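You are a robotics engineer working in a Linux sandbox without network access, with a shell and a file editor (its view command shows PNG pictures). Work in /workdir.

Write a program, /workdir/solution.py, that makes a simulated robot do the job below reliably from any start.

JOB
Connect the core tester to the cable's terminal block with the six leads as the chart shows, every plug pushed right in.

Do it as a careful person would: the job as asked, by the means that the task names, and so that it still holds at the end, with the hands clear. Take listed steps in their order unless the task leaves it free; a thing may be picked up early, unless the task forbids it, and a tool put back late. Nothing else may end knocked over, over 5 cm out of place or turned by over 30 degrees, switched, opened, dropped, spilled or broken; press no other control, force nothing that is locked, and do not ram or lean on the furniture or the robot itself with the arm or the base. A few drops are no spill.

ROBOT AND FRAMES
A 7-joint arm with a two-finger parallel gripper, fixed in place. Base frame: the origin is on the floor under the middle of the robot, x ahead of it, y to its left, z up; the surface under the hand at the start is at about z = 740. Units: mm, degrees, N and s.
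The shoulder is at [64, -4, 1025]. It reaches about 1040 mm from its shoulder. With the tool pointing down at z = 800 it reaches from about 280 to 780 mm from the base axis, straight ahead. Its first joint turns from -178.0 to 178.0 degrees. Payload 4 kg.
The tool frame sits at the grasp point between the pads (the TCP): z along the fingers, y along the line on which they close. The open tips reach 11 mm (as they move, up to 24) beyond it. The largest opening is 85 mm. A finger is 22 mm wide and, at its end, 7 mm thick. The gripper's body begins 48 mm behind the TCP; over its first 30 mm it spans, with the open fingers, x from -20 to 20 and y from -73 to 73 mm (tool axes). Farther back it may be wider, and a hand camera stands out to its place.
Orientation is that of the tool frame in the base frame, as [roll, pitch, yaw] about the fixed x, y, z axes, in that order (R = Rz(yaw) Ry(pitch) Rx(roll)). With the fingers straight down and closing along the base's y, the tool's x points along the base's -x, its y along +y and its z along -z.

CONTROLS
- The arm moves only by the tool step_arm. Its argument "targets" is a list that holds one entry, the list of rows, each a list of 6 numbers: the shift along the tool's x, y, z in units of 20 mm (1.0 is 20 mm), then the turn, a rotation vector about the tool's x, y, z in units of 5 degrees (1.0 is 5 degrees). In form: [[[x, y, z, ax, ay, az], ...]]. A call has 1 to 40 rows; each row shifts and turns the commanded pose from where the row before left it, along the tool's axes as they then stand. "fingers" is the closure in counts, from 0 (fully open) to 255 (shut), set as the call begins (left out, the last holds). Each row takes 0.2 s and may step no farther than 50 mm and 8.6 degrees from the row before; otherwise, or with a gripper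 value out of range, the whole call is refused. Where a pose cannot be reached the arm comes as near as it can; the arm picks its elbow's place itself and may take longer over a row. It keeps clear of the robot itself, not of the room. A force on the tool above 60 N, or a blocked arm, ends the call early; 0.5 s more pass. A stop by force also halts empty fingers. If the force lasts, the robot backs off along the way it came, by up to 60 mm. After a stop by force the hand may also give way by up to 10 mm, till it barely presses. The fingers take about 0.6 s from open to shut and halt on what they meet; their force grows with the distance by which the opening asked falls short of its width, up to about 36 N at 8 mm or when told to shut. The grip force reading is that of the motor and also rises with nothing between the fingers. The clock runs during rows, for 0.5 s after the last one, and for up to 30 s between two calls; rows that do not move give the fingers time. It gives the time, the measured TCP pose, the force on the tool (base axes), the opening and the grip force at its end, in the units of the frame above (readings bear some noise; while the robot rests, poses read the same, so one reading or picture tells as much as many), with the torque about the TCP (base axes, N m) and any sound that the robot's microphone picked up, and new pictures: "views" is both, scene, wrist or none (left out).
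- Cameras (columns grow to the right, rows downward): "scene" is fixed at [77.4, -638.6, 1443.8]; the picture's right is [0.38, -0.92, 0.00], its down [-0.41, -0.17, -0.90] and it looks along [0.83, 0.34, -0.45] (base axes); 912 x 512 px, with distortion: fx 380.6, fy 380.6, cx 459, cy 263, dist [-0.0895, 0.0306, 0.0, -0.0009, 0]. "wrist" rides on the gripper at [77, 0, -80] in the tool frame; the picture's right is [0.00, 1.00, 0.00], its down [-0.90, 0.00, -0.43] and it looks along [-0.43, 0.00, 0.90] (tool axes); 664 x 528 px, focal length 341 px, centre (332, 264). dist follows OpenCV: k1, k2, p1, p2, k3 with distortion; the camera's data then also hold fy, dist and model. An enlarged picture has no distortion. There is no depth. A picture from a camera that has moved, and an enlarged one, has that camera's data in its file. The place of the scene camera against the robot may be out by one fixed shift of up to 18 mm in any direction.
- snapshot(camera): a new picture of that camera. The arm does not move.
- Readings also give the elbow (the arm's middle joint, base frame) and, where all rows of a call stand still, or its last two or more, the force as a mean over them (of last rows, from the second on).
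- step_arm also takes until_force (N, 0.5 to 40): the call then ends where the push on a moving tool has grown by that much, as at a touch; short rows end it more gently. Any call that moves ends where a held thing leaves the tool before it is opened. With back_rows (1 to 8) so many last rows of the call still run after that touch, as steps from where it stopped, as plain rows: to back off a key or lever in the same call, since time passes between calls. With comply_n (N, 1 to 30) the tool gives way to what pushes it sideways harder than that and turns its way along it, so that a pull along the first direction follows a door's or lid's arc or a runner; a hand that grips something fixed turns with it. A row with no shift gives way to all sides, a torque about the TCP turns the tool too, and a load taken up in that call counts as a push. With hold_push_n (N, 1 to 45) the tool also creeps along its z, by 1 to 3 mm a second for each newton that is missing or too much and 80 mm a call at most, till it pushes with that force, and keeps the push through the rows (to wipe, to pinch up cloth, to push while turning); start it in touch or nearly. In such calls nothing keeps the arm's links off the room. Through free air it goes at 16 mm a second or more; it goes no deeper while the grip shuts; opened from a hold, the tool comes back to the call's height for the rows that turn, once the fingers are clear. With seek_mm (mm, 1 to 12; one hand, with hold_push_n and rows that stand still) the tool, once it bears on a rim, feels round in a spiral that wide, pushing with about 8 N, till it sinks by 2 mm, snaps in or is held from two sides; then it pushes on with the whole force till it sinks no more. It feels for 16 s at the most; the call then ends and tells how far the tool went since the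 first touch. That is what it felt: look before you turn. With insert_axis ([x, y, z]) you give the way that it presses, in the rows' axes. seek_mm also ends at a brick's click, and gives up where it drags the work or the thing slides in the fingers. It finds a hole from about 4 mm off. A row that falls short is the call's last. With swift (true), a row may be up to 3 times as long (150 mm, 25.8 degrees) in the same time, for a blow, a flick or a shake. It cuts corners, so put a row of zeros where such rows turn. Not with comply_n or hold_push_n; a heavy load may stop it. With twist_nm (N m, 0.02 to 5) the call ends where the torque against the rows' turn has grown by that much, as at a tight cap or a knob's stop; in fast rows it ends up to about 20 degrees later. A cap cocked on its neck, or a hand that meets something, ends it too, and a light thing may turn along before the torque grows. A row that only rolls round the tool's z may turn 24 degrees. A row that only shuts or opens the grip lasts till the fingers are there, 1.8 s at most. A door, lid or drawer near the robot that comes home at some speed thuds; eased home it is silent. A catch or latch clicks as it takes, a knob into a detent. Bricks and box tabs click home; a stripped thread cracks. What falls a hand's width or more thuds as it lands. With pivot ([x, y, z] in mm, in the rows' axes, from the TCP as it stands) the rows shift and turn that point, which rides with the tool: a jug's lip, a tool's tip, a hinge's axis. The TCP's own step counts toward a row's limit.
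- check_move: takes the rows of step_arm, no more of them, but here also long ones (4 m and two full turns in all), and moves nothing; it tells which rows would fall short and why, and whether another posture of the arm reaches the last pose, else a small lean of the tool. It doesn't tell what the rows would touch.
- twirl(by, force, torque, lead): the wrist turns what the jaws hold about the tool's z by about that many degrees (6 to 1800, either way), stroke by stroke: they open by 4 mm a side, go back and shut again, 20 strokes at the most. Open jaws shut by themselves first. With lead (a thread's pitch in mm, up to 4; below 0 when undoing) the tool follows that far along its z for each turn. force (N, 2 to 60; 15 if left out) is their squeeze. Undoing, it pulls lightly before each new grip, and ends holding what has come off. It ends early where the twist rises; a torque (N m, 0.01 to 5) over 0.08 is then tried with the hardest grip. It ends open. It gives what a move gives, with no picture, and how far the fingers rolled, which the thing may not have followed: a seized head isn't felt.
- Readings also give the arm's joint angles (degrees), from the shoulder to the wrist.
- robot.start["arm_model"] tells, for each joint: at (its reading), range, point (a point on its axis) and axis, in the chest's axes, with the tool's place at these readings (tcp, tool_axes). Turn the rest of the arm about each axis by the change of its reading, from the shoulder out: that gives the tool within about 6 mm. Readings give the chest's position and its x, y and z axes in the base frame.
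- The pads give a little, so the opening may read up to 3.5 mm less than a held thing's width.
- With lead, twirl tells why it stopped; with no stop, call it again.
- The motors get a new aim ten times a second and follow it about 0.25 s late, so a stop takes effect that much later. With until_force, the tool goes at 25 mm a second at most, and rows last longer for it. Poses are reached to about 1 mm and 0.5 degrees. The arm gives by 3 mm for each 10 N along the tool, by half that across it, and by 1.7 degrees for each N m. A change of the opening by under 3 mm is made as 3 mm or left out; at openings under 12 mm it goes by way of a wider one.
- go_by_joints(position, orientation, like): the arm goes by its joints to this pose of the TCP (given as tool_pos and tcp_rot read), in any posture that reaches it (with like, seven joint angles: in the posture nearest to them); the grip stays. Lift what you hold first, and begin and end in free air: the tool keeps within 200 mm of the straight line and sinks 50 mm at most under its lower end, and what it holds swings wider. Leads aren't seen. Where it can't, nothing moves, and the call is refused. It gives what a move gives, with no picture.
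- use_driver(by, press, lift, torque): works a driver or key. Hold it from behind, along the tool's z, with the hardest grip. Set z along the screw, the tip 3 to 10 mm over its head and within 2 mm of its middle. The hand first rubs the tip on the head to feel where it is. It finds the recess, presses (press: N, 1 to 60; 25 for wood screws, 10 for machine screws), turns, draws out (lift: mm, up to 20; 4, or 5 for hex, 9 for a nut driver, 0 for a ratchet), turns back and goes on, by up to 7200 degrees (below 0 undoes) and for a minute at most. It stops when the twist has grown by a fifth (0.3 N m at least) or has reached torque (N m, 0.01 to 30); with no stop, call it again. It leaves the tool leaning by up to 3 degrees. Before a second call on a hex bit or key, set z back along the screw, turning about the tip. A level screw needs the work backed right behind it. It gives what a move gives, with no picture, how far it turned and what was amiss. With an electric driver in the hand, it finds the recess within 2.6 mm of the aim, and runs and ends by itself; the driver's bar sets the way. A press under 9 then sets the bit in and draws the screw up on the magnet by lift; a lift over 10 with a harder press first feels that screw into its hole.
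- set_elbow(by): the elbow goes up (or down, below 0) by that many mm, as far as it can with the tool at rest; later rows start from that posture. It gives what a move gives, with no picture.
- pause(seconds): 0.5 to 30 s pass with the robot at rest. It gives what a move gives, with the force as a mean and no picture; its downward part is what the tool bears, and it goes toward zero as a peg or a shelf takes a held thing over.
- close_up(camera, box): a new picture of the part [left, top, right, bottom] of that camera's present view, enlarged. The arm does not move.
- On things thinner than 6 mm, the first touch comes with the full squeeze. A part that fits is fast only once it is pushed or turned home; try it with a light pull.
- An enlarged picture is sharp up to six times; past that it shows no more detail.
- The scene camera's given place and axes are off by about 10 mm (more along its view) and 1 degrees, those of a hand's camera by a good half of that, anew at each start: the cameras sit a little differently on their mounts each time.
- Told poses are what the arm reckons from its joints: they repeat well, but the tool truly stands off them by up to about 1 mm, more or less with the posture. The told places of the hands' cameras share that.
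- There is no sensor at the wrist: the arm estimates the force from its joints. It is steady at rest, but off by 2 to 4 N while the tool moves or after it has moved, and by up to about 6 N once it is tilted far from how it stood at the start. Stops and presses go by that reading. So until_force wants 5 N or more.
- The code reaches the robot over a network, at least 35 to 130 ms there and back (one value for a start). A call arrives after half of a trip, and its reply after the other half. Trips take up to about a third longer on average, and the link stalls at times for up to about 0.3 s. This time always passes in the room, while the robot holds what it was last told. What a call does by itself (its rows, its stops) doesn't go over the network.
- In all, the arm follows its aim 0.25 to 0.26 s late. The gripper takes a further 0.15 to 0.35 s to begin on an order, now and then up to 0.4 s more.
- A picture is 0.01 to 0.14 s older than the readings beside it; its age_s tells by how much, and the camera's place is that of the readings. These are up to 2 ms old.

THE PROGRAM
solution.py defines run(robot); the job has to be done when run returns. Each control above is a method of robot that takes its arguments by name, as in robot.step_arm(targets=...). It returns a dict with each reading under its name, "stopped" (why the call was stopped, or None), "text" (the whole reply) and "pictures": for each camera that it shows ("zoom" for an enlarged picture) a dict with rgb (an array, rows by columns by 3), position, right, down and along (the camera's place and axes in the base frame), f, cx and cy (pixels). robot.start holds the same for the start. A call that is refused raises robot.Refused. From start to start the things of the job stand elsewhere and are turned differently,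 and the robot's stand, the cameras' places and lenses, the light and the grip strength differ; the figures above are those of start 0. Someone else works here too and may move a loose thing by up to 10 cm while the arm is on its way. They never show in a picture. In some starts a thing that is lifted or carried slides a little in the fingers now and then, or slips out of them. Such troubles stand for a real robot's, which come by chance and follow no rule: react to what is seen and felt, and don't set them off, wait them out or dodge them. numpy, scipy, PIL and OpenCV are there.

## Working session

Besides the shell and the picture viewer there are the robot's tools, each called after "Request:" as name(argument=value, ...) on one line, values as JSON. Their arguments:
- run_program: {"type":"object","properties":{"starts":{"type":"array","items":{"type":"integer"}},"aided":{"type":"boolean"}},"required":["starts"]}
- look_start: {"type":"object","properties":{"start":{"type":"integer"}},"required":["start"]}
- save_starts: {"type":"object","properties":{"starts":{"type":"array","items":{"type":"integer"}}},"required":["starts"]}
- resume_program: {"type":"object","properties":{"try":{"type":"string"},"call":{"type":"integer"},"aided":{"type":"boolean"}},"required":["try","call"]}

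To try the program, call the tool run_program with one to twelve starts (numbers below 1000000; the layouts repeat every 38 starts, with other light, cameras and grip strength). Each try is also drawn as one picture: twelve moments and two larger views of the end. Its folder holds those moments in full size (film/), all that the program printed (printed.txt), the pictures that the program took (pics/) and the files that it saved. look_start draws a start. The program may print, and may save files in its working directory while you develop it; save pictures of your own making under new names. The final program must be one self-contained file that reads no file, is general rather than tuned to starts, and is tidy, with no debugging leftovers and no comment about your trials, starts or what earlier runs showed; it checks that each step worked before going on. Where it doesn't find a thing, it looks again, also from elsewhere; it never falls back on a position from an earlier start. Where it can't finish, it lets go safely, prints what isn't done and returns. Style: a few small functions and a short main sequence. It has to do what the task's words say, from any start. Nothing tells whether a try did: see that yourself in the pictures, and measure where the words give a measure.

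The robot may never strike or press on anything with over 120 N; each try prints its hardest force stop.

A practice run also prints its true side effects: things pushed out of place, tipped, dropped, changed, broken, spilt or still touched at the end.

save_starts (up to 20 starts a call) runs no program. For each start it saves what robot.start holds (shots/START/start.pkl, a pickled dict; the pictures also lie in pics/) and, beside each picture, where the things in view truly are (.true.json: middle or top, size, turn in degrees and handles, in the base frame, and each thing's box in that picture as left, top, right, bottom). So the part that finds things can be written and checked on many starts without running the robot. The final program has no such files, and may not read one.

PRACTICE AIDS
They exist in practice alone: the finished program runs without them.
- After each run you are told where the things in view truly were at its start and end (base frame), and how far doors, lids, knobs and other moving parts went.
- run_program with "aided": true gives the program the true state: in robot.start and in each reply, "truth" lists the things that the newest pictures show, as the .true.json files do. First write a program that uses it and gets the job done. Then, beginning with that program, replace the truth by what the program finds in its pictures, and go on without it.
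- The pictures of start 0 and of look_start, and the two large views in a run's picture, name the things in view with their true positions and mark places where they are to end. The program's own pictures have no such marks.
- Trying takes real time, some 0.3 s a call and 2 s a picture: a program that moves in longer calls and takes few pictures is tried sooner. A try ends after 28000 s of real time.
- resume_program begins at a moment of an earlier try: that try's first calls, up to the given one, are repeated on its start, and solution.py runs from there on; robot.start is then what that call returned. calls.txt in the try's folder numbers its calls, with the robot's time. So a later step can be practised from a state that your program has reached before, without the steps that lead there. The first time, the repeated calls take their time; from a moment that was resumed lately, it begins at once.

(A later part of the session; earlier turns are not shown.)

```bash
cd /workdir; cat parts/p1_base.py parts/p2_boxes.py
```

```text
"""Connect the core tester to the cable's terminal block with the six leads.

Units are mm, degrees and N. The hand's attitude is a heading (the way a held plug
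points) and a tilt (the fingers leaning that way).
"""
from collections import Counter
from copy import copy
from dataclasses import dataclass, replace
from itertools import combinations, product

import cv2
import numpy as np
from numpy.lib.stride_tricks import sliding_window_view
from scipy.optimize import least_squares
from scipy.spatial.transform import Rotation

# The chart: lead colour -> (tester socket, terminal of the cable).
CHART = {"red": (1, "L2"), "yellow": (2, "L1"), "green": (3, "EARTH"),
         "blue": (4, "N"), "white": (5, "ARMOUR"), "orange": (6, "L3")}
TERMINALS = ["L1", "L2", "L3", "N", "EARTH", "ARMOUR"]
COLOURS = list(CHART)

BENCH = 740.0
SOCKET_Z, SOCKET_PITCH, RING_RADIUS = BENCH + 45, 33.0, 11.5
BOX_SPACING = 226.0
UP = np.array([0.0, 0.0, 1.0])

SHOULDER = np.array([60.0, 0.0, 1025.0])
WRIST_REACH, WRIST_TO_TCP = (258.0, 722.0), 309.5
CAMERA_IN_TOOL = np.array([77.0, 0.0, -80.0])


class GiveUp(Exception):
    """The job cannot go on."""


# ---------------------------------------------------------------- geometry

def ahead(heading):
    return np.array([np.cos(np.radians(heading)), np.sin(np.radians(heading)), 0.0 * heading])


def bearing(v):
    return float(np.degrees(np.arctan2(v[1], v[0])))


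def wrap(angle):
    return (angle + 180.0) % 360.0 - 180.0


def unit(v):
    return v / np.linalg.norm(v, axis=-1, keepdims=True)


def tool_axes(heading, tilt):
    s, c = np.sin(np.radians(tilt)), np.cos(np.radians(tilt))
    f = ahead(heading)
    return np.column_stack([-f * c - UP * s, ahead(heading + 90), f * s - UP * c])


@dataclass
class Pose:
    """A pose of the hand."""
    at: np.ndarray
    heading: float
    tilt: float

    def __post_init__(self):
        self.heading = bearing(self.at) + wrap(self.heading - bearing(self.at))

    @property
    def axes(self):
        return tool_axes(self.heading, self.tilt)

    @property
    def reachable(self):
        span = self.at - WRIST_TO_TCP * self.axes[:, 2] - SHOULDER
        return (WRIST_REACH[0] < np.linalg.norm(span) < WRIST_REACH[1] and np.hypot(*span[:2]) > 220
                and abs(self.heading - bearing(self.at)) < 140)

    def shifted(self, by):
        return replace(self, at=self.at + by)

    def towards(self, other, part):
        return Pose(self.at + (other.at - self.at) * part,
                    self.heading + (other.heading - self.heading) * part,
                    self.tilt + (other.tilt - self.tilt) * part)


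def rest_pose(azimuth):
    return Pose(ahead(azimuth) * 470 + UP * 1010, azimuth, 15.0)


# ---------------------------------------------------------------- hand and camera

class View:
    """A picture of the hand camera, with the mount's error taken out."""

    def __init__(self, picture, mount):
        self.picture, self.rgb = picture, picture["rgb"]
        self.f, self.centre = picture["f"], np.array([picture["cx"], picture["cy"]]) - 0.5
        told = np.column_stack([picture[k] for k in ("right", "down", "along")])
        self.at = picture["position"] + told @ mount[:3]
        self.axes = told @ Rotation.from_rotvec(mount[3:6], degrees=True).as_matrix()

    def project(self, points):
        local = (points - self.at) @ self.axes
        return local[..., :2] / np.maximum(local[..., 2:], 1.0) * self.f + self.centre

    def rays(self, pixels):
        flat = (np.asarray(pixels, float) - self.centre) / self.f
        return np.concatenate([flat, np.ones_like(flat[..., :1])], -1) @ self.axes.T

    def on_plane(self, pixels, point, normal=UP):
        rays = self.rays(pixels)
        return self.at + rays * (((point - self.at) @ normal) / (rays @ normal))[..., None]

    def sample(self, points, image=None):
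        """The picture's values at a grid of points in space."""
        pixels = self.project(points).astype(np.float32)
        return cv2.remap(self.rgb if image is None else image, pixels[..., 0], pixels[..., 1],
                         cv2.INTER_LINEAR)


class Hand:
    """Moves the arm to absolute poses and keeps track of the commanded one."""

    def __init__(self, robot):
        self.robot, self.reading = robot, robot.start
        self.mount, self.opening = np.zeros(6), 85.0
        self.adopt_reading()

    @property
    def at(self):
        return np.array(self.reading["tool_pos"], float)

    @property
    def axes(self):
        return Rotation.from_euler("xyz", self.reading["tcp_rot"], degrees=True).as_matrix()

    @property
    def force(self):
        return np.array(self.reading.get("mean force", self.reading["ft_force"]), float)

    @property
    def measured(self):
        heading = bearing(self.axes[:, 1]) - 90
        return Pose(self.at, heading, np.degrees(np.arcsin(self.axes[:, 2] @ ahead(heading))))

    @property
    def width(self):
        return self.reading["grip_width"]

    def adopt_reading(self):
        self.pose, self.aim = self.measured, self.axes

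    def move(self, *poses, speed=150.0, opening=None, **guards):
        """Go through the poses in straight lines. False where a stop ended the move."""
        if opening is not None:
            self.opening = opening
        path = []
        for start, end in zip((self.pose,) + poses, poses):
            turn = np.hypot(end.heading - start.heading, end.tilt - start.tilt)
            count = int(max(np.linalg.norm(end.at - start.at) / (0.2 * speed), turn / 7.0)) + 1
            path += [start.towards(end, k / count) for k in range(1, count + 1)]
        return self.follow(path + [path[-1]], **guards)

    def follow(self, path, **guards):
        fingers = int(np.clip(round((86.5 - self.opening) * 2.93), 0, 255)) if self.opening else 255
        for first in range(0, len(path), 40):
            rows = []
            for pose in path[first:first + 40]:
                turn = Rotation.from_matrix(self.aim.T @ pose.axes).as_rotvec(degrees=True)
                rows.append([*((pose.at - self.pose.at) @ self.aim / 20).tolist(), *(turn / 5).tolist()])
                self.pose, self.aim = pose, pose.axes
            self.reading = self.robot.step_arm(targets=[rows], fingers=fingers, **guards)
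            if self.reading["stopped"] or "out of reach" in self.reading["text"]:
                self.adopt_reading()
                return False
        return True

    @property
    def in_posture(self):
        """Elbow out to the right and wrist flipped: so the hand can turn far both ways."""
        _, shoulder, upper_arm, _, forearm, wrist, _ = self.reading["joint angles"]
        return shoulder > 0 and -110 < upper_arm < -10 and forearm < -40 and wrist < 0

    def take_posture(self, azimuth):
        for turn in (0, -20, 20, -40):
            pose = rest_pose(azimuth + turn)
            try:
                self.reading = self.robot.go_by_joints(
                    position=pose.at.tolist(), like=[azimuth + turn - 45, 40, -70, 100, -130, -70, -35],
                    orientation=Rotation.from_matrix(pose.axes).as_euler("xyz", degrees=True).tolist())
            except self.robot.Refused:
                trace("refused")
                continue
            self.adopt_reading()
            trace("posture", self.reading["joint angles"], self.reading["time_s"], self.reading["stopped"])
            if self.in_posture:
                return

    def reach(self, *poses, within=1.5, speed=150.0, **options):
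        """A move through free air that ends with the measured pose on the last one."""
        arrived = self.move(*poses, speed=speed, **options)
        for _ in range(3):
            turn = Rotation.from_matrix(self.axes.T @ poses[-1].axes).magnitude()
            if not arrived or (np.linalg.norm(self.at - poses[-1].at) < within and turn < 0.02):
                break
            self.adopt_reading()
            arrived = self.move(poses[-1], speed=50, **options)
        return arrived

    def grip(self, opening):
        self.opening = opening
        self.follow([self.pose] * 4)
        return self.width

    def look(self):
        self.last_view = View(self.robot.snapshot(camera="wrist")["pictures"]["wrist"], self.mount)
        self.camera = self.axes.T @ (self.last_view.at - self.at), self.axes.T @ self.last_view.axes
        return self.last_view

    def look_at(self, points, margin=22):
        """An enlarged picture round some points."""
        view, (place, axes) = copy(self.last_view), self.camera
        view.at, view.axes = self.at + self.axes @ place, self.axes @ axes
        pixels, size = view.project(points), np.array(view.rgb.shape[1::-1])
        half = size * min(((np.ptp(pixels, axis=0) / 2 + margin) / size).max(), 0.5)
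        middle = np.clip((pixels.min(0) + pixels.max(0)) / 2, half, size - half)
        reply = self.robot.close_up(camera="wrist", box=[int(v) for v in (*(middle - half), *(middle + half))])
        return View(reply["pictures"]["zoom"], self.mount)


# ---------------------------------------------------------------- colours

HUES = {"red": (-25, 11), "orange": (11, 34), "yellow": (34, 80), "green": (100, 170), "blue": (198, 245)}


def colour_masks(rgb, grey):
    """A mask for each lead colour and one for gold; grey is the colour of the bench."""
    hue, sat, val = cv2.split(cv2.cvtColor(np.float32(rgb / grey), cv2.COLOR_RGB2HSV))
    vivid = (sat * val > 0.42) & (sat > 0.24)
    masks = {name: vivid & ((hue - low) % 360 < high - low) for name, (low, high) in HUES.items()}
    masks["white"] = ~vivid & (val * (1 - sat) > min(1.55, 225 / grey.max()))
    masks["gold"] = (sat * val > 0.2) & (val > 1.2) & (hue > 30) & (hue < 80)
    return masks


def edge_field(image, blur, floor):
    """Each pixel's edge strength (0 to 1) and direction, as the cosine and sine of twice its angle."""
    smooth = cv2.GaussianBlur(np.float32(image), (0, 0), blur)
    gx, gy = (cv2.Sobel(smooth, -1, *d, scale=blur / 3.2) for d in ((1, 0), (0, 1)))
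    xx, yy, xy = (gx * gx).sum(2), (gy * gy).sum(2), (gx * gy).sum(2)
    return np.dstack([xx - yy, 2 * xy]) / (xx + yy + floor ** 2)[..., None]


# ---------------------------------------------------------------- tester and terminal block

@dataclass
class Panel:
    """The front of a box: the middle of its row of sockets and the way plugs go in."""
    at: np.ndarray
    heading: float

    def point(self, forward=0.0, left=0.0, up=0.0):
        return (self.at + np.multiply.outer(forward, ahead(self.heading))
                + np.multiply.outer(left, ahead(self.heading + 90)) + np.multiply.outer(up, UP))

    def local(self, points):
        return (points - self.at) @ np.column_stack([ahead(self.heading), ahead(self.heading + 90), UP])

    def socket(self, index):
        return self.point(left=(2.5 - index) * SOCKET_PITCH)


def spot_tester(view):
    """The tester's panel from its row of coloured rings, or None."""
    masks = colour_masks(view.rgb, np.full(3, 110.0))
    spots = {}
    for name in HUES:
        _, _, stats, centres = cv2.connectedComponentsWithStats(np.uint8(masks[name]))
        small = (stats[:, 4] > 25) & (stats[:, 2:4].max(1) < 60) & (view.rays(centres)[:, 2] < -0.2)
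        spots[COLOURS.index(name)] = view.on_plane(centres[small], UP * SOCKET_Z)
    best, best_score = None, 3.0
    for left, right in ((0, 3), (1, 5), (0, 5), (1, 3), (0, 2), (2, 5)):
        for a in spots[left]:
            for b in spots[right]:
                step = (b - a) / (right - left)
                if abs(np.linalg.norm(step) - SOCKET_PITCH) > 3:
                    continue
                panel = Panel(a + step * (2.5 - left), bearing(step) + 90)
                misses = [np.linalg.norm(seen - panel.socket(k), axis=1).min(initial=99) for k, seen in spots.items()]
                below = view.sample(panel.point(left=np.linspace(-80, 80, 17)[None], up=-24.0))
                score = np.clip(1.1 - (np.array(misses) / 8) ** 2, 0, None).sum()
                if score > best_score and np.median(below) < 110 and panel.local(view.at)[0] < -50:
                    best, best_score = panel, score
    return best


def ring_scores(view, panel, half_width, half_height, step):
    """How well a socket's ring fits, on a grid over the panel's plane."""
    margin = 14
    across = np.arange(-half_width - margin, half_width + margin + step / 2, step)
    down = np.arange(-half_height - margin, half_height + margin + step / 2, step)
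    field = edge_field(view.sample(panel.point(left=-across[None], up=-down[:, None])), 0.5 / step + 0.5, 25)
    x, y = np.meshgrid(*[np.arange(-margin, margin + step / 2, step)] * 2)
    weight = np.exp(-0.5 * ((np.hypot(x, y) - RING_RADIUS) / max(0.4, 0.7 * step)) ** 2)
    angle = 2 * np.arctan2(y, x)
    ring = np.dstack([weight * np.cos(angle), weight * np.sin(angle)]) / weight.sum()
    return cv2.matchTemplate(field, np.float32(ring), cv2.TM_CCORR)


def spot_row(view, guess):
    """How well six rings fit the picture near the guess, and the panel where they fit best."""
    best, pitch, within = (0.0, guess), int(SOCKET_PITCH), 14
    for forward in range(-18, 19, 6):
        for turn in (-3, 0, 3):
            panel = Panel(guess.point(forward), guess.heading + turn)
            scores = ring_scores(view, panel, within + 2.5 * pitch, 40, 1.0)
            rings = np.stack([scores[:, k * pitch:k * pitch + 2 * within + 1] for k in range(6)])
            total = np.sqrt(np.clip(rings, 0, None)).mean(0) ** 2
            row, column = np.unravel_index(total.argmax(), total.shape)
            if total.max() > best[0]:
                pixel = view.project(panel.point(left=within - column, up=40 - row))
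                best = (total.max(), Panel(view.on_plane(pixel, panel.at), panel.heading))
    return best


def sight_ring(view, panel, index, within=7):
    """The pixel of a socket's middle, or None where its ring does not show whole."""
    centre = Panel(panel.socket(index), panel.heading)
    scores = ring_scores(view, centre, within, within, 0.25)
    fine = cv2.resize(scores, None, fx=5, fy=5, interpolation=cv2.INTER_CUBIC)
    down, right = (np.array(np.unravel_index(fine.argmax(), fine.shape)) - 2) / 20 - within
    return view.project(centre.point(left=-right, up=-down)) if scores.max() > 0.5 else None


def finger_seam(view, at, axes):
    """A pixel on the seam of the shut fingers: a thin dark line between two pale tips with dark backs."""
    across, along = np.meshgrid(np.arange(-330, 331) / 10, np.arange(-4.0, 15.0))
    strip = view.sample(at + np.dstack([np.full_like(across, 11), across, along]) @ axes.T)
    windows = sliding_window_view(np.log(np.median(strip.mean(2), axis=0) + 5), 221)
    offsets = np.arange(-110, 111) / 10
    seam = windows @ np.exp(-offsets ** 2) / np.exp(-offsets ** 2).sum()
    tips = windows[:, np.abs(np.abs(offsets) - 3.1) < 1.4].min(1)
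    backs = np.maximum(windows[:, offsets < -7].mean(1), windows[:, offsets > 7].mean(1))
    coarse = (2 * tips - seam - backs).argmax()
    seam[np.abs(np.arange(len(seam)) - coarse) > 12] = np.inf
    return view.project(at + axes @ [11, seam.argmin() / 10 - 22, 7])


def adjust(mount, panels, sightings, seams):
    """Fit the camera's mount and both panels to the sightings of sockets and of the fingers' seam.

    Returns the mount, the panels and the error that is left.
    """
    def unpack(x):
        return x[:6], [Panel(np.array([*x[k:k + 2], SOCKET_Z]), x[k + 2]) for k in (6, 9)]

    def misfit(x):
        mount, panels = unpack(x)
        errors = [mount[:3] / 4, mount[3:] / 0.5]
        for picture, which, index, pixel in sightings:
            view, socket = View(picture, mount), panels[which].socket(index)
            errors.append((view.project(socket) - pixel) / view.f * np.linalg.norm(socket - view.at) / 0.6)
        for picture, pixel, at, axes in seams:
            seam = View(picture, mount).on_plane(pixel, at + 11 * axes[:, 0], axes[:, 0])
            errors.append([(seam - at) @ axes[:, 1] / 0.15])
        return np.concatenate(errors)

    start = np.concatenate([mount] + [[*p.at[:2], p.heading] for p in panels])
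    fit = least_squares(misfit, start, loss="soft_l1")
    return *unpack(fit.x), max(0.6 * np.median(np.abs(fit.fun[6:])), 0.15 * abs(fit.fun[-1]))


def search_tester(hand):
    """Sweep the camera over the bench till the tester shows."""
    hand.take_posture(30.0)
    for reach in (0, 70):
        for azimuth in (30, 55, 5, -20, -45, -70, 80, 105):
            here = bearing(hand.at)
            arc = np.linspace(here, azimuth, int(abs(azimuth - here) / 30) + 2)[1:]
            hand.reach(*[rest_pose(a).shifted(reach * ahead(a)) for a in arc], speed=200)
            tester = spot_tester(hand.look())
            if tester:
                return tester
    raise GiveUp("the tester was not found")


def find_panels(hand):
    """Find the tester and the block beside it, and calibrate the hand camera on their sockets."""
    tester = search_tester(hand)
    for back, left in ((140, -113), (110, -150), (170, -150)):
        pose = Pose(tester.point(-back, left, 170), tester.heading, 30.0)
        if pose.reachable and hand.reach(pose):
            view = hand.look()
            fit, tester = spot_row(view, tester)
            block_fit, block = spot_row(view, Panel(tester.point(left=-BOX_SPACING), tester.heading))
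            panels = min(fit, block_fit) > 0.3 and calibrate(hand, [tester, block])
            if panels:
                return panels
    raise GiveUp("the sockets of the tester and the block could not be measured")


def calibrate(hand, panels):
    """Look at the sockets from several sides; the panels as measured, or None."""
    pictures = []
    for which, back, up, turn, tilt in ((1, 110, 150, 0, 20), (1, 40, 150, 30, 0), (1, 60, 100, 0, 20),
                                        (0, 60, 100, 0, 20), (0, 50, 170, -30, 0), (0, 85, 120, 0, 32)):
        heading = panels[which].heading + turn
        hand.reach(Pose(panels[which].at - back * ahead(heading) + up * UP, heading, tilt))
        pictures.append(hand.look().picture)
    hand.reach(Pose(panels[0].point(-135, -60, 60), panels[0].heading, 0.0))
    hand.grip(0.0)
    shut, at, axes, seams = hand.look().picture, hand.at, hand.axes, []
    hand.grip(85.0)
    for within in (13, 13, 5):
        sightings = [(picture, w, k, pixel) for picture in pictures for w in (0, 1) for k in range(6)
                     if (pixel := sight_ring(View(picture, hand.mount), panels[w], k, within)) is not None]
        hand.mount, panels, error = adjust(hand.mount, panels, sightings, seams)
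        seams = [(shut, finger_seam(View(shut, hand.mount), at, axes), at, axes)]
    trace("calibrated", len(sightings), round(error, 2), hand.mount.round(2), panels)
    every_picture = len({id(s[0]) for s in sightings}) == len(pictures)
    return panels if error < 1.0 and every_picture and len({s[1:3] for s in sightings}) >= 10 else None
```

```bash
cd /workdir; cat parts/p3_plugs.py parts/p4_world.py
```

```text
# ---------------------------------------------------------------- plugs

def prism(sides, *rings):
    turn = np.arange(sides) * 2 * np.pi / sides
    return np.array([[along, radius * np.cos(a), radius * np.sin(a)] for along, radius in rings for a in turn])


# Sleeve, body and pin of a plug, along its axis from its middle.
PIN_TIP, BODY_FRONT, SHOULDER_AT, SLEEVE_END, PLUG_RADIUS = 28.0, 10.0, -18.0, -28.0, 7.0
PLUG_PARTS = (prism(10, (SLEEVE_END, 2.8), (SHOULDER_AT, 4.4)),
              prism(8, (SHOULDER_AT, 6.05), (SHOULDER_AT + 0.7, 6.75), (BODY_FRONT, 6.75)),
              prism(12, (BODY_FRONT, 2.1), (PIN_TIP, 2.1)))
LYING_Z, CORD_RADIUS = BENCH + 6.8, 2.5


@dataclass(eq=False)
class Plug:
    colour: str
    at: np.ndarray
    heading: float
    pitch: float = 0.0
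    roll: float = 0.0
    fit: float = 0.0
    sight: object = None

    @property
    def axes(self):
        return Rotation.from_euler("xyz", [self.roll, -self.pitch, self.heading], degrees=True).as_matrix()

    def point(self, along):
        return self.at + along * self.axes[:, 0]

    def moved(self, by):
        """Shifted forward, left and up, and turned in heading, pitch and roll."""
        at = self.at + by[0] * ahead(self.heading) + by[1] * ahead(self.heading + 90) + by[2] * UP
        return replace(self, at=at, heading=self.heading + by[3], pitch=self.pitch + by[4], roll=self.roll + by[5])


def outline(view, plug, pin=True, flanks=True):
    """Points of the plug on its outline in the picture, and the outline's normals there."""
    hulls, points, normals = [], [], []
    for corners in PLUG_PARTS:
        pixels = np.float32(view.project(plug.at + corners @ plug.axes.T))
        order = cv2.convexHull(pixels, returnPoints=False).ravel()
        hulls.append((corners[order], pixels[order]))
    spacing = 1.2 * view.f / np.linalg.norm(plug.at - view.at)
    for corners, pixels in hulls:
        for a, b, p, q in zip(corners, np.roll(corners, 1, 0), pixels, np.roll(pixels, 1, 0)):
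            count = int(np.linalg.norm(q - p) / spacing + 0.7) if max(a[0], b[0]) > SLEEVE_END else 0
            for part in (np.arange(count) + 0.5) / max(count, 1):
                pixel = tuple(map(float, p + (q - p) * part))
                if all(other is pixels or cv2.pointPolygonTest(other, pixel, True) < -spacing / 3 for _, other in hulls):
                    points.append(a + (b - a) * part)
                    normals.append(unit(q - p)[::-1] * [1, -1])
    points, normals = np.array(points).reshape(-1, 3), np.array(normals).reshape(-1, 2)
    on_flank = np.abs(points[:, 0] - (SHOULDER_AT + BODY_FRONT) / 2) < (BODY_FRONT - SHOULDER_AT) / 2 - 0.8
    shown = (pin | (points[:, 0] < BODY_FRONT + 0.1)) & (flanks | ~on_flank)
    return points[shown], normals[shown]


def shading_free(rgb):
    """The picture in channels where changes of colour count for more than changes of shade."""
    logs = np.log(cv2.GaussianBlur(np.float32(rgb), (0, 0), 0.8) + 25)
    return logs - 0.7 * logs.mean(2, keepdims=True)


def fit_plug(view, image, guess, slack, **shown):
    """Move the guess, within about the slack of each of its six ways, till its outline lies on edges."""
    change, scale = np.zeros(6), view.f / np.linalg.norm(guess.at - view.at)

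    def pixels(by):
        plug = guess.moved(by)
        return view.project(plug.at + points @ plug.axes.T)

    for reach in (2.0, 1.2, 0.7, 0.5):
        points, normals = outline(view, guess.moved(change), **shown)
        if len(points) < 12:
            return replace(guess, fit=0.0)
        steps = np.linspace(-1, 1, 25) * max(reach * scale, 2.0)
        here = pixels(change)
        line = np.float32(here[:, None] + normals[:, None] * steps[:, None])
        profile = cv2.remap(image, line[..., 0], line[..., 1], cv2.INTER_CUBIC, borderMode=cv2.BORDER_REPLICATE)
        slope = np.linalg.norm(np.gradient(profile, steps, axis=1), axis=2)
        peak = (slope * np.exp(-0.8 * np.linspace(-1, 1, 25) ** 2)).argmax(1)
        near = np.exp(-0.5 * ((steps - steps[peak, None]) / 1.2) ** 2) * slope ** 2 + 1e-12
        miss = (near * steps).sum(1) / near.sum(1) / scale
        weight = np.minimum(slope.max(1) / 0.04, 1.0) ** 2
        moves = np.stack([((pixels(change + 0.1 * way) - here) * normals).sum(1) for way in np.eye(6)], 1) / (0.1 * scale)
        step = np.zeros(6)
        for _ in range(5):
            trust = weight / (1 + ((miss - moves @ step) / (0.3 * reach + 0.6 / scale)) ** 2)
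            stiff = (moves.T * trust) / 0.3 ** 2
            step = np.linalg.solve(stiff @ moves + np.diag(1 / np.square(slack)), stiff @ miss - change / np.square(slack))
        change = change + step
    return replace(guess.moved(change), fit=float(trust.mean()))


# Probes on a plug as seen from any side: along, across, and what it counts to find its colour there.
PROBES = np.array([(s, t, 1.0) for s in (-15, -10, -4, 2, 7) for t in (-4.5, 0, 4.5)]
                  + [(-22, 0, 1.0), (-26, 0, 1.5), (-32, 0, 1.5), (-37, 0, 1.0), (34, 0, -1.0), (38, 0, -1.0)]
                  + [(s, t, -1.0) for s in (-28, -24, 17, 21, 26) for t in (-6.5, 6.5)]
                  + [(s, t, -0.5) for s in (-14, -4, 6) for t in (-10, 10)])
PIN_PROBES = np.array([(s, 0, 1.5) for s in (18, 22, 25)])


def plug_scores(view, masks, colour, middles, headings):
    """How much each place and heading looks like a plug of that colour, 1 at the most."""
    along = np.array([ahead(h) for h in headings])[None, :, None]
    across = unit(np.cross(along, (middles - view.at)[:, None, None]))
    total = 0.0
    for probes, mask in ((PROBES, masks[colour]), (PIN_PROBES, masks["gold"])):
        points = middles[:, None, None] + along * probes[:, :1] + across * probes[:, 1:2]
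        found = view.sample(points.reshape(len(middles), -1, 3), mask).reshape(points.shape[:3])
        total = total + found @ probes[:, 2]
    return total / (PROBES[:, 2].clip(0).sum() + PIN_PROBES[:, 2].sum())


def lying_plugs(view, masks, seen):
    """The plugs that lie on the bench where the picture shows it."""
    image, plugs, headings = shading_free(view.rgb), [], np.arange(0.0, 360.0, 10.0)
    soft = {name: cv2.GaussianBlur(np.float32(mask), (0, 0), 0.7) for name, mask in masks.items()}
    soft["yellow"] = np.maximum(soft["yellow"], soft["gold"] - soft["orange"])

    def fitted(guess):
        plug = fit_plug(view, image, guess, [3, 3, 0.4, 10, 1, 5])
        return replace(plug, fit=plug.fit * plug_scores(view, soft, plug.colour, plug.at[None], [plug.heading])[0, 0])

    for colour in COLOURS:
        depth = cv2.distanceTransform(np.uint8(soft[colour] > 0.4), cv2.DIST_L2, 5)
        rows, columns = np.nonzero((depth > 2) & seen)
        middles = view.on_plane(np.column_stack([columns, rows]), LYING_Z * UP)
        middles = middles[depth[rows, columns] * np.linalg.norm(middles - view.at, axis=1) / view.f > 4.0]
        middles = middles[np.unique(np.round(middles / 1.5), axis=0, return_index=True)[1]][:3000]
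        scores = plug_scores(view, soft, colour, middles, headings) if len(middles) else np.zeros((1, 1))
        while scores.max() > 0.62:
            place, turn = np.unravel_index(scores.argmax(), scores.shape)
            guess = Plug(colour, middles[place], headings[turn])
            plugs += [fitted(guess), fitted(guess.moved([-8, 0, 0, 180, 0, 0]))]
            offset = (middles - guess.at) @ guess.axes
            scores[(np.abs(offset[:, 0] + 4) < 24) & (np.abs(offset[:, 1]) < 10)] = 0
    return distinct(sorted((p for p in plugs if p.fit > 0.5), key=lambda p: -p.fit))


def distinct(plugs):
    """Of plugs in the same place, only the first."""
    return [p for k, p in enumerate(plugs) if all(np.linalg.norm(p.point(-4) - q.point(-4)) > 11 for q in plugs[:k])]


# ---------------------------------------------------------------- room for the hand

TRAVEL_Z = BENCH + 180


def finger_reach(opening):
    """How far the fingertips stand beyond the TCP."""
    return 24.0 - 13.0 * (opening / 85.0) ** 2.2


def hand_balls(opening):
    """The hand as balls in the tool frame, a row of x, y, z and radius for each."""
    half, tip = opening / 2, finger_reach(opening)
    knuckle = 58 + opening / 9
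    half_hand = [(x, half + 3.7, tip - back, 3.7) for x in (-7.5, 0, 7.5) for back in (3.7, 10)]
    half_hand += [(x, half + 7, tip - back, 7) for x in (-4, 4) for back in (17, 26, 35)]
    half_hand += [(x, half + 9 - (half - 4) * s, tip - 47 - 52 * s, 8) for x in (-12, 12) for s in (0, 0.3, 0.6)]
    half_hand += [(0, (half + 26) * (1 - s) + knuckle * s, (tip - 52) * (1 - s) - 66 * s, 10) for s in (0, 0.33, 0.66, 1)]
    half_hand += [(0, 22, -68, 21), (0, 42, -72, 14)]
    balls = half_hand + [(x, -y, z, r) for x, y, z, r in half_hand]
    balls += [(0, 0, -68, 21), (0, 0, -112, 40), (84, 0, -95, 32), (55, 0, -165, 48)]
    return np.array(balls + [(0, 0, -z, 48) for z in (150, 200, 250, 310)])


class Bench:
    """The bench in the frame of the two boxes: what stands on it and where the hand fits."""
    FRONT, BACK, SIDE, CELL = -310.0, 390.0, 640.0, 2.5
    COIL, COIL_RADIUS, COIL_HEIGHT = np.array([245.0, -310.0]), 128.0, 85.0
    # Tester, block, cable tail, chart foot, chart (twice) and back rim, as low and high corners.
    SOLIDS = np.array([[[0, 5, -9], [115, 221, 136]], [[0, -221, -9], [92, -5, 101]],
                       [[90, -230, -9], [260, -90, 70]], [[125, -50, -9], [390, 400, 12]],
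                       [[135, -70, 0], [390, 440, 260]], [[190, -70, 0], [390, 450, 420]],
                       [[385, -650, -9], [420, 650, 90]]], float)

    def __init__(self, tester, block):
        self.panels = tester, block
        self.frame = Panel((tester.at + block.at) / 2 - (SOCKET_Z - BENCH) * UP,
                           bearing(tester.at - block.at) - 90)
        self.plugged, self.proud = set(), set()
        self.loose, self.failures, self.moves = [], [], 0
        self.under, self.tries = Counter(), Counter()
        self.cells = self.frame.point(np.arange(self.FRONT, 150, self.CELL)[:, None],
                                      np.arange(-self.SIDE, self.SIDE, self.CELL)[None], CORD_RADIUS)
        self.taken = np.zeros(self.cells.shape[:2], bool)

    def socket(self, colour, end):
        """The socket for a lead's end (0 at the tester, 1 at the block), as a panel of its own."""
        number, terminal = CHART[colour]
        panel = self.panels[end]
        return Panel(panel.socket(TERMINALS.index(terminal) if end else number - 1), panel.heading)

    def open_ends(self, colour):
        return [end for end in (0, 1) if (colour, end) not in self.plugged]

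    def slack(self, colour, points, trail):
        """How much cord is to spare with a lead held at those points, that far from its loose plug."""
        for end in (0, 1):
            if (colour, end) in self.plugged:
                return TETHER - trail - np.linalg.norm(points - self.socket(colour, end).at, axis=-1)
        return np.full(np.shape(points)[:-1], TETHER)

    def failures_near(self, plug):
        return sum(colour == plug.colour and np.linalg.norm(at - plug.at) < 11 for colour, at in self.failures)

    def free_around(self, points):
        """How far points are from the nearest lead, as last seen."""
        free = cv2.distanceTransform(np.uint8(~self.taken), cv2.DIST_L2, 5) * self.CELL
        cell = (self.frame.local(points)[..., :2] - [self.FRONT, -self.SIDE]) / self.CELL
        cell = np.clip(cell.round().astype(int), 0, np.array(free.shape) - 1)
        return free[cell[..., 0], cell[..., 1]]

    def solids(self):
        middles = [self.frame.local(self.socket(*which).at) for which in self.plugged]
        return np.array([*self.SOLIDS, *([middle + [-55, -7, -7], middle + [0, 7, 7]] for middle in middles)])

    def distance(self, points, with_plugs=True):
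        """How far points are from everything that stands on the bench."""
        local = self.frame.local(points)
        low, high = np.moveaxis(self.solids() if with_plugs else self.SOLIDS, 1, 0)
        beyond = np.maximum(low - local[..., None, :], local[..., None, :] - high)
        to_solids = np.linalg.norm(np.maximum(beyond, 0), axis=-1) + np.minimum(beyond.max(-1), 0)
        to_coil = np.maximum(np.linalg.norm(local[..., :2] - self.COIL, axis=-1) - self.COIL_RADIUS,
                             local[..., 2] - self.COIL_HEIGHT)
        return np.minimum(to_solids.min(-1), to_coil)

    def clearance(self, pose, opening):
        balls = hand_balls(opening)
        centres = pose.at + balls[:, :3] @ pose.axes.T
        camera_gap = (centres[:, 2] - balls[:, 3])[balls[:, 3] > 30].min() - BENCH
        return min((self.distance(centres) - balls[:, 3]).min(), camera_gap)

    def in_sight(self, points, eye):
        parts = np.linspace(0.02, 1, 40) ** 2
        return self.distance(points[..., None, :] + (eye - points)[..., None, :] * parts[:, None], False).min(-1) > 0


def route_is_free(bench, poses, opening, margin):
    for start, end in zip(poses, poses[1:]):
        count = int(max(np.linalg.norm(end.at - start.at) / 15, abs(end.heading - start.heading) / 8)) + 1
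        for pose in (start.towards(end, k / count) for k in range(1, count + 1)):
            if not pose.reachable or bench.clearance(pose, opening) < margin:
                return False
    return True


def raised(pose, height):
    return pose.shifted(UP * max(height - pose.at[2], 0))


def travel(hand, bench, goal, opening):
    """Take the empty hand to a pose, by the first of a few routes that is free."""
    def hub(pose):
        forward, left, _ = bench.frame.local(pose.at)
        at = bench.frame.point(min(forward, -110), left)
        return Pose(ahead(bearing(at)) * np.clip(np.hypot(*at[:2]), 450, 620) + UP * 950, pose.heading, 10.0)

    if hand.pose.at[2] < TRAVEL_Z - 50:
        hand.move(raised(hand.pose, TRAVEL_Z - 50))
    if not hand.in_posture:
        hand.move(hub(hand.pose), rest_pose(bearing(hand.pose.at)))
        hand.take_posture(bearing(hand.at))
    start, over = hand.pose, raised(goal, TRAVEL_Z - 50)
    routes = ([over], [raised(start, TRAVEL_Z), raised(goal, TRAVEL_Z)], [raised(start, TRAVEL_Z), hub(goal), over],
              [raised(start, TRAVEL_Z), hub(start), hub(start.towards(goal, 0.5)), hub(goal), over])
    widest = max(opening, hand.opening)
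    route = next((r for r in routes if route_is_free(bench, [start, *r], widest, 8)), routes[-1])
    return hand.reach(*route, goal, speed=200, opening=opening)


def viewpoint(bench, target, distances, shun=()):
    """A pose from which the camera has the target in the free upper part of its picture."""
    options = []
    for turn in range(-105, 106, 15):
        for tilt in (0.0, 10.0, 20.0, 32.0):
            for rank, distance in enumerate(distances):
                axes = tool_axes(bench.frame.heading + turn, tilt)
                eye = target - distance * axes @ [-0.26, 0, 0.966]
                cost = abs(turn) / 60 + tilt / 12 + rank
                cost += sum(5 * np.exp(-np.linalg.norm(eye - used) / (0.3 * distance)) for used in shun)
                options.append((cost, eye, Pose(eye - axes @ CAMERA_IN_TOOL, bench.frame.heading + turn, tilt)))
    best, best_cost = None, np.inf
    around = target + 30 * np.array([[0, 0, 0], [1, 0, 0], [-1, 0, 0], [0, 1, 0], [0, -1, 0]])
    around = around[bench.distance(around, False) > 6]
    for cost, eye, pose in sorted(options, key=lambda option: option[0]):
        if cost < best_cost and pose.reachable and bench.clearance(pose, 40) > 20:
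            cost += 10 * (~bench.in_sight(around, eye)).sum() / max(len(around), 1)
            if cost < best_cost:
                best, best_cost = pose, cost
    return best
```

```bash
cd /workdir; cat parts/p5_leads.py
```

```text
# ---------------------------------------------------------------- finding the leads

SURVEY_SPOTS = [(-170, 330), (0, 400), (20, 270), (-150, 0), (-170, -330), (0, -400), (20, -270)]
FINGER_THICKNESS, TETHER = 7.4, 450.0


class Sight:
    """What a picture shows of the bench top."""

    def __init__(self, hand, bench):
        self.view, self.moves = hand.look(), bench.moves
        self.open = self.open_bench(hand, bench)
        grey = np.median(self.view.rgb[self.open], 0) if self.open.sum() > 500 else np.full(3, 110.0)
        self.masks = colour_masks(self.view.rgb, grey)
        self.clutter = np.float32(np.any([self.masks[colour] for colour in COLOURS], 0))

    def open_bench(self, hand, bench):
        """The pixels where neither the fingers nor anything that stands there hides the bench."""
        view = self.view
        pixels = np.dstack(np.meshgrid(*map(np.arange, view.rgb.shape[1::-1])))
        points = view.on_plane(pixels, BENCH * UP)
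        forward, left, _ = np.moveaxis(bench.frame.local(points), -1, 0)
        mask = np.uint8((forward > bench.FRONT + 4) & (forward < bench.BACK) & (np.abs(left) < bench.SIDE - 5)
                        & (np.linalg.norm(points - view.at, axis=-1) < 600) & (view.rays(pixels)[..., 2] < 0)
                        & (pixels[..., 1] < view.project(hand.at + hand.axes @ [11, 0, 24])[1] - 4))
        for low, high in bench.solids():
            grid = np.meshgrid(*np.linspace(np.maximum(low - 2, [-np.inf, -np.inf, 0]), high + 2, 7).T)
            inside = bench.frame.point(*(axis.ravel() for axis in grid))
            inside = inside[(inside - view.at) @ view.axes[:, 2] > 20]
            if len(inside):
                cv2.fillConvexPoly(mask, cv2.convexHull(np.int32(view.project(inside))), 0)
        return mask > 0

    def shows(self, plug):
        ends = np.array([[plug.point(along) for along in (SLEEVE_END - 10, 0, PIN_TIP)]])
        return np.linalg.norm(plug.at - self.view.at) < 480 and self.view.sample(ends, np.float32(self.open)).min() > 0.9

    def taken(self, at, heading, lefts):
        """For each of these distances to the left of a place, whether a finger would meet a lead there."""
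        grid = Panel(at, heading).point(np.arange(-14, 14)[:, None], lefts[None])
        return (self.view.sample(grid, self.clutter) > 0.5).sum(0) > 1

    def room_beside(self, at, heading, radius):
        """The clear width to the left and to the right of something round that lies there."""
        ray, side = at - self.view.at, ahead(heading + 90)
        own = min(radius, PLUG_RADIUS) * (np.hypot(1, ray @ side / ray[2]) - 1) + 1.5 * np.linalg.norm(ray) / self.view.f
        gaps = np.arange(own + 1.2, 24)
        return np.array([gaps[self.taken(at, heading, way * (radius + gaps))].min(initial=24) for way in (1, -1)])

    def bundle(self, at, heading):
        """The middle and the half width of the cords that lie there too close for a finger to go between."""
        lefts = np.arange(-45.0, 46)
        near = grown(self.taken(at, heading, lefts)[None], 6)
        labels = cv2.connectedComponents(near)[1][0]
        span = lefts[labels == labels[45]]
        return at + span.mean() * ahead(heading + 90), max(np.ptp(span) / 2 - 5.5, CORD_RADIUS)

    def crossings(self):
        """For each place where two leads cross, the colours of the lower and the upper one."""
        masks = {colour: without_specks(self.masks[colour] & self.open, 120) for colour in COLOURS}
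        for pair in combinations(COLOURS, 2):
            count, contacts = cv2.connectedComponents(grown(grown(masks[pair[0]], 2) & grown(masks[pair[1]], 2), 3))
            for contact in (contacts == k for k in range(1, count)):
                parts = [cv2.connectedComponents(without_specks(masks[colour] & grown(contact, 8), 25))[1] for colour in pair]
                first, second = (len(set(labels[contact]) - {0}) for labels in parts)
                if min(first, second) > 0 and first != second:
                    yield pair if first > second else pair[::-1]


def grown(mask, by):
    return cv2.dilate(np.uint8(mask), np.ones((2 * by + 1, 2 * by + 1)))


def without_specks(mask, size):
    _, labels, stats, _ = cv2.connectedComponentsWithStats(np.uint8(mask))
    return np.uint8((labels > 0) & (stats[labels, 4] > size))


def look_over(hand, bench):
    """Take a picture and bring the list of loose plugs up to date."""
    sight = Sight(hand, bench)
    found = [replace(plug, sight=sight) for plug in lying_plugs(sight.view, sight.masks, sight.open)]
    kept = [plug for plug in bench.loose if not sight.shows(plug)]
    bench.loose = [plug for plug in distinct(found + kept) if bench.open_ends(plug.colour)]
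    bench.under.update(sight.crossings())
    shown = sight.view.sample(bench.cells, np.float32(sight.open)) > 0.5
    bench.taken[shown] = sight.view.sample(bench.cells, sight.clutter)[shown] > 0.5
    trace("   sees", [(p.colour, *bench.frame.local(p.at)[:2].round().tolist(), round(wrap(p.heading - bench.frame.heading)), round(float(p.fit), 2)) for p in found])
    note("sight", loose=[(p.colour, p.at, p.heading, p.fit) for p in found], plugged=set(bench.plugged))
    return sight


def inspect(hand, bench, target, distances=(340, 280, 220), shun=()):
    pose = viewpoint(bench, target, distances, shun)
    if pose is None:
        return None
    travel(hand, bench, pose, 30.0)
    return look_over(hand, bench)


def twin_of(bench, plug):
    return next((p for p in bench.loose if p.colour == plug.colour and np.linalg.norm(p.at - plug.at) > 11), None)


def effort(bench, plug):
    """Lower for plugs that are easy to take, lie on top and are in the way of the others."""
    (forward, left, _), twin = bench.frame.local(plug.at), twin_of(bench, plug)
    outer = twin is not None and abs(bench.frame.local(twin.at)[1]) < abs(left)
    above = sum(bench.under[plug.colour, other] > bench.under[other, plug.colour]
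                for other in COLOURS if bench.open_ends(other))
    return (abs(left) / 100 + forward / 200 + outer + 2.5 * above + 1.5 * bench.failures_near(plug)
            + 2 * max(bench.tries[plug.colour] - 2, 0) + (plan_grasp(bench, plug) is None) + 5 * max(0.7 - plug.fit, 0))


def next_plug(hand, bench):
    """The plug to deal with next, freshly seen: the other end of a begun lead first, unless it is stuck."""
    begun = [colour for colour in COLOURS if len(bench.open_ends(colour)) == 1 and bench.tries[colour] < 3]
    for wanted in (begun, COLOURS) if begun else (COLOURS,):
        spots, eyes = [bench.frame.point(*spot) for spot in 2 * SURVEY_SPOTS], []
        while spots:
            plug = min((p for p in bench.loose if p.colour in wanted), key=lambda p: effort(bench, p), default=None)
            if plug is None:
                spot = min(range(min(len(spots), (len(spots) - 1) % len(SURVEY_SPOTS) + 1)),
                           key=lambda k: np.linalg.norm(spots[k] - hand.at))
                sight = inspect(hand, bench, spots.pop(spot), shun=eyes)
                eyes += [sight.view.at] if sight else []
            elif plug.sight.moves == bench.moves:
                return plug
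            else:
                bench.loose.remove(plug)
                inspect(hand, bench, plug.point(-40))
    raise GiveUp("no more plugs could be found")


# ---------------------------------------------------------------- taking hold

def pinch(bench, sight, at, heading, radius, tilts, height, least_play=2.5):
    """Pose and opening for the fingers round something that lies along the heading, or None."""
    gaps = sight.room_beside(at, heading, radius)
    if gaps.min() < FINGER_THICKNESS + least_play:
        return None
    play = np.minimum((gaps - FINGER_THICKNESS) / 2, 6.0)
    opening = 2 * radius + play.sum()
    for tilt in tilts:
        axes = tool_axes(heading, tilt)
        tips = at + ahead(heading + 90) * (play[0] - play[1]) / 2
        tips[2] = BENCH + height + 11 * np.sin(np.radians(tilt))
        pose = Pose(tips - axes[:, 2] * finger_reach(2 * radius), heading, tilt)
        if all(p.reachable and bench.clearance(p, opening) > 6 for p in (pose.shifted(z * UP) for z in (0, 25, 50, 75))):
            return pose, opening
    return None


def plan_grasp(bench, plug):
    """Pose and opening for taking the plug by its body, or None."""
    plans = (pinch(bench, plug.sight, plug.point(along), plug.heading, PLUG_RADIUS, (15.0, 19.0, 23.0, 27.0, 11.0), 1.3)
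             for along in (-8.5, -4.5, -12.5))
    return next(filter(None, plans), None)


def come_down(hand, pose, opening):
    """Lower the open fingers round something and shut them; the width that they hold."""
    if not hand.reach(pose.shifted(16 * UP), opening=opening, within=0.9, until_force=12):
        return 0.0
    if not hand.move(pose, speed=25, until_force=12) and hand.at[2] > pose.at[2] + 2.5:
        return 0.0
    if hand.at[2] > pose.at[2] + 0.8 and hand.force[2] < 6:
        hand.move(hand.pose.shifted(UP * (pose.at[2] - hand.at[2])))
    return hand.grip(0.0)


def let_go(hand, opening):
    hand.grip(opening)
    hand.move(hand.pose.shifted(-40 * hand.pose.axes[:, 2]), speed=80)


@dataclass
class Hold:
    """A plug in the fingers: where it was when the hand was at that pose."""
    plug: Plug
    pose: Pose

    def plug_with(self, pose):
        at = pose.at + pose.axes @ self.pose.axes.T @ (self.plug.at - self.pose.at)
        return replace(self.plug, at=at, heading=self.plug.heading + pose.heading - self.pose.heading,
                       pitch=self.plug.pitch + pose.tilt - self.pose.tilt)

    def pose_for(self, socket, depth):
        """The pose that has the plug in line with the socket and its tip that deep inside."""
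        turned = Pose(self.pose.at, self.pose.heading + socket.heading - self.plug.heading,
                      np.clip(self.pose.tilt - self.plug.pitch, 11, 33))
        return turned.shifted(socket.point(depth) - self.plug_with(turned).point(PIN_TIP))

    def tip(self, hand, socket):
        """The pin's tip: how deep in the socket, and how far left of its axis and above it."""
        return socket.local(self.plug_with(hand.measured).point(PIN_TIP))


def holds_plug(hand):
    return 11.0 < hand.width < 15.5


def pick_up(hand, bench, plug):
    """Look at the plug from close by and grasp it; the hold, or None."""
    pose, opening = plan_grasp(bench, plug)
    hovers = [pose.shifted(80 * UP + forward * ahead(pose.heading)) for forward in (18, 9, 0)]
    travel(hand, bench, next((p for p in hovers if p.reachable and bench.clearance(p, 30) > 6), hovers[-1]), opening)
    bench.loose = [other for other in bench.loose if other is not plug]
    sight = look_over(hand, bench)
    plug = next((p for p in bench.loose if p.sight is sight and p.colour == plug.colour
                 and np.linalg.norm(p.at - plug.at) < 15 and abs(wrap(p.heading - plug.heading)) < 30), None)
    plan = plug and plan_grasp(bench, plug)
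    if not plan:
        trace("FAILED", "x", "lost sight")
        return None
    bench.moves += 1
    come_down(hand, *plan)
    if not holds_plug(hand):
        trace("FAILED", plug.colour, "not held")
        let_go(hand, plan[1] + 3)
        return None
    bench.loose.remove(plug)
    pose = hand.measured
    centred = plug.at - ((plug.at - pose.at) @ pose.axes[:, 1]) * pose.axes[:, 1]
    return Hold(replace(plug, at=centred, heading=pose.heading, pitch=0.0), pose)


def follow_cord(sight, plug):
    """Follow the cord from its plug; wherever it shows: its length so far, the place and the way back."""
    own = np.float32(sight.masks[plug.colour] & sight.open)
    likely = np.maximum(own, 0.45 * np.maximum(sight.clutter, ~sight.open))
    turn, bend = (a.ravel() for a in np.meshgrid(np.arange(-30.0, 31, 5), np.arange(-12.0, 13, 3)))
    at, heading, unseen = plug.point(SLEEVE_END) * [1, 1, 0] + (BENCH + CORD_RADIUS) * UP, plug.heading + 180, 0
    for length in np.arange(6.0, 300, 6) - SLEEVE_END:
        ways = np.moveaxis(ahead(heading + turn[:, None] + bend[:, None] * np.arange(8)), 0, -1)
        arcs, sides = at + 3 * ways.cumsum(1), np.cross(UP, ways)
        cover = np.mean([sight.view.sample(arcs + off * sides, likely) for off in (-1.7, 0, 1.7)], (0, 2))
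        best = (cover - (turn / 90) ** 2 - (bend / 45) ** 2).argmax()
        at, heading, across = arcs[best, 1], bearing(ways[best, 1] + ways[best, 2]), np.arange(-7, 7.1, 0.5)
        profile = sight.view.sample(at + across[None, :, None] * sides[best, 1], own)[0]
        unseen = 0 if profile[10:-10].max() > 0.5 else unseen + 1
        if unseen > 7:
            return
        if not unseen:
            if 3 < 0.5 * profile.sum() < 8:
                at = at + (across @ profile / profile.sum()) * sides[best, 1]
            yield length, at, heading + 180


def plan_laying(held, bench, plug):
    """A pose that brings the plug, which trails from the hand's pose, to a free place, and that place; or None."""
    places, turns = bench.cells[10:100:6, ::6].reshape(-1, 3), np.array([0.0, -25, 25, -50, 50])
    trail, headings = np.hypot(*(plug.at - held.at)[:2]), plug.heading + turns
    ways, ends = ahead(headings).T, places[:, None] + trail * ahead(bearing(plug.at - held.at) + turns).T
    free = np.min([bench.free_around(ends + along * ways) for along in (-25, -10, 10, 25)], 0)
    cost = (np.linalg.norm(places - held.at, axis=1)[:, None] / 120 + np.abs(turns) / 80
            + np.maximum(42 - free, 0) / 8 + np.maximum(18 - bench.free_around(places), 0)[:, None] / 10
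            + np.abs(wrap(headings - bench.frame.heading)) / 90)
    forward, left, _ = np.moveaxis(bench.frame.local(ends), -1, 0)
    cost += np.clip(forward + 150, 0, None) * np.interp(np.abs(left), [230, 330], [1 / 25, 1 / 120])
    if len(bench.open_ends(plug.colour)) == 2:
        overhang = bench.FRONT - bench.frame.local(ends - TETHER / 2 * ways)[..., 0]
        cost += np.clip(overhang - 40, 0, None) / 20
    for _, at in bench.failures + [(None, plug.at)]:
        cost += 3 * np.exp(-(np.linalg.norm(ends - at, axis=-1) / 35) ** 2)
    cost[bench.slack(plug.colour, places, trail) < min(40, bench.slack(plug.colour, held.at, trail))] += 99
    cost[(forward < bench.FRONT + 45) | (bench.distance(ends) < 55)] += 99
    for place, turn in zip(*np.unravel_index(cost.argsort(None)[:min((cost < 99).sum(), 1500)], cost.shape)):
        pose = Pose(places[place] * [1, 1, 0] + held.at * UP, held.heading + turns[turn], held.tilt)
        takings = [Pose(ends[place, turn] + along * ways[turn] + 25 * UP, headings[turn], 19.0) for along in (-14, 12)]
        if pose.reachable and all(p.reachable and bench.clearance(p, 30) > 18 for p in (pose, *takings)):
            return pose, ends[place, turn]
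    return None


def expect(bench, plug, at):
    """Note where a plug that was moved should be looked for."""
    bench.loose = [p for p in bench.loose if np.linalg.norm(p.at - plug.at) > 11]
    bench.loose.append(replace(plug, at=at * [1, 1, 0] + LYING_Z * UP))


def tow_holds(sight, plug, bundles):
    """Where a lead may be pinched, best first: the place, its half width, the least play and its direction."""
    cord = [place for place in follow_cord(sight, plug) if place[0] > 42][::2]
    if bundles:
        holds = [(*sight.bundle(at, facing), 1.0, facing) for _, at, facing in cord]
        return [hold for hold in holds if hold[1] < 18]
    holds = [(at, CORD_RADIUS + 1, 2.5, facing) for _, at, facing in cord]
    if sight.shows(plug):
        holds.insert(sum(place[0] < 80 for place in cord), (plug.point(PIN_TIP - 2), 2.0, 0.0, plug.heading))
    return holds


def plan_tow(bench, sight, plug, bundles):
    """A pinch on the plug's cord or pin, the hand's route for laying the plug elsewhere, and that place."""
    for at, radius, play, facing in tow_holds(sight, plug, bundles):
        heading = bearing(at) + wrap(2 * (facing - bearing(at))) / 2
        plan = pinch(bench, sight, at, heading, radius, (4.0, 12.0, 19.0, 26.0), 0.5, play)
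        laying = plan and plan_laying(plan[0], bench, plug)
        if laying:
            start, (end, landing) = plan[0], laying
            chord = (landing - end.at) * [1, 1, 0]
            trail = np.linalg.norm(chord)
            for height in (np.clip(0.75 * trail + 25, 75, 130), 30):
                route = [start.shifted(30 * UP), start.towards(end, 0.3).shifted(height * UP),
                         end.shifted(height * UP + min(0.5, 70 / trail) * chord), end.shifted(8 * UP)]
                slack = min(bench.slack(plug.colour, pose.at, trail) for pose in route[1:])
                if route_is_free(bench, route, 5, 5) and (slack > 10 or height == 30):
                    return plan, route, landing
    return None


def tow(hand, bench, plug):
    """Pinch the lead and bring its plug to where the hand can take it; give way where it pulls taut."""
    eyes = []
    for behind, bundles in ((70, False), (130, False), (30, False), (190, False), (60, True), (110, True)):
        sight = inspect(hand, bench, plug.point(-behind), (300, 240, 360), () if bundles else eyes)
        eyes += [sight.view.at] if sight else []
        plan = sight and plan_tow(bench, sight, plug, bundles)
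        note("towplan", plug=plug, plan=plan and (plan[0][0].at, plan[1][-1].at, plan[2]))
        if plan:
            (pose, opening), route, landing = plan
            trace("tow", plug.colour, bench.frame.local(plug.at).round(), "by", bench.frame.local(pose.at).round(), "to", bench.frame.local(route[-1].at).round(), "lands", bench.frame.local(landing).round(), "BUNDLE" * bundles)
            travel(hand, bench, pose.shifted(75 * UP), opening)
            bench.moves += 1
            if come_down(hand, pose, opening) > 0.8:
                if not hand.move(*route, speed=90, until_force=12):
                    eased = hand.pose.towards(pose, 0.25)
                    hand.move(eased.shifted((route[-1].at[2] - eased.at[2]) * UP), speed=60)
                    landing = plug.at
                expect(bench, plug, landing)
            let_go(hand, max(opening + 3, 22))
            return
    trace("no tow for", plug.colour)
```

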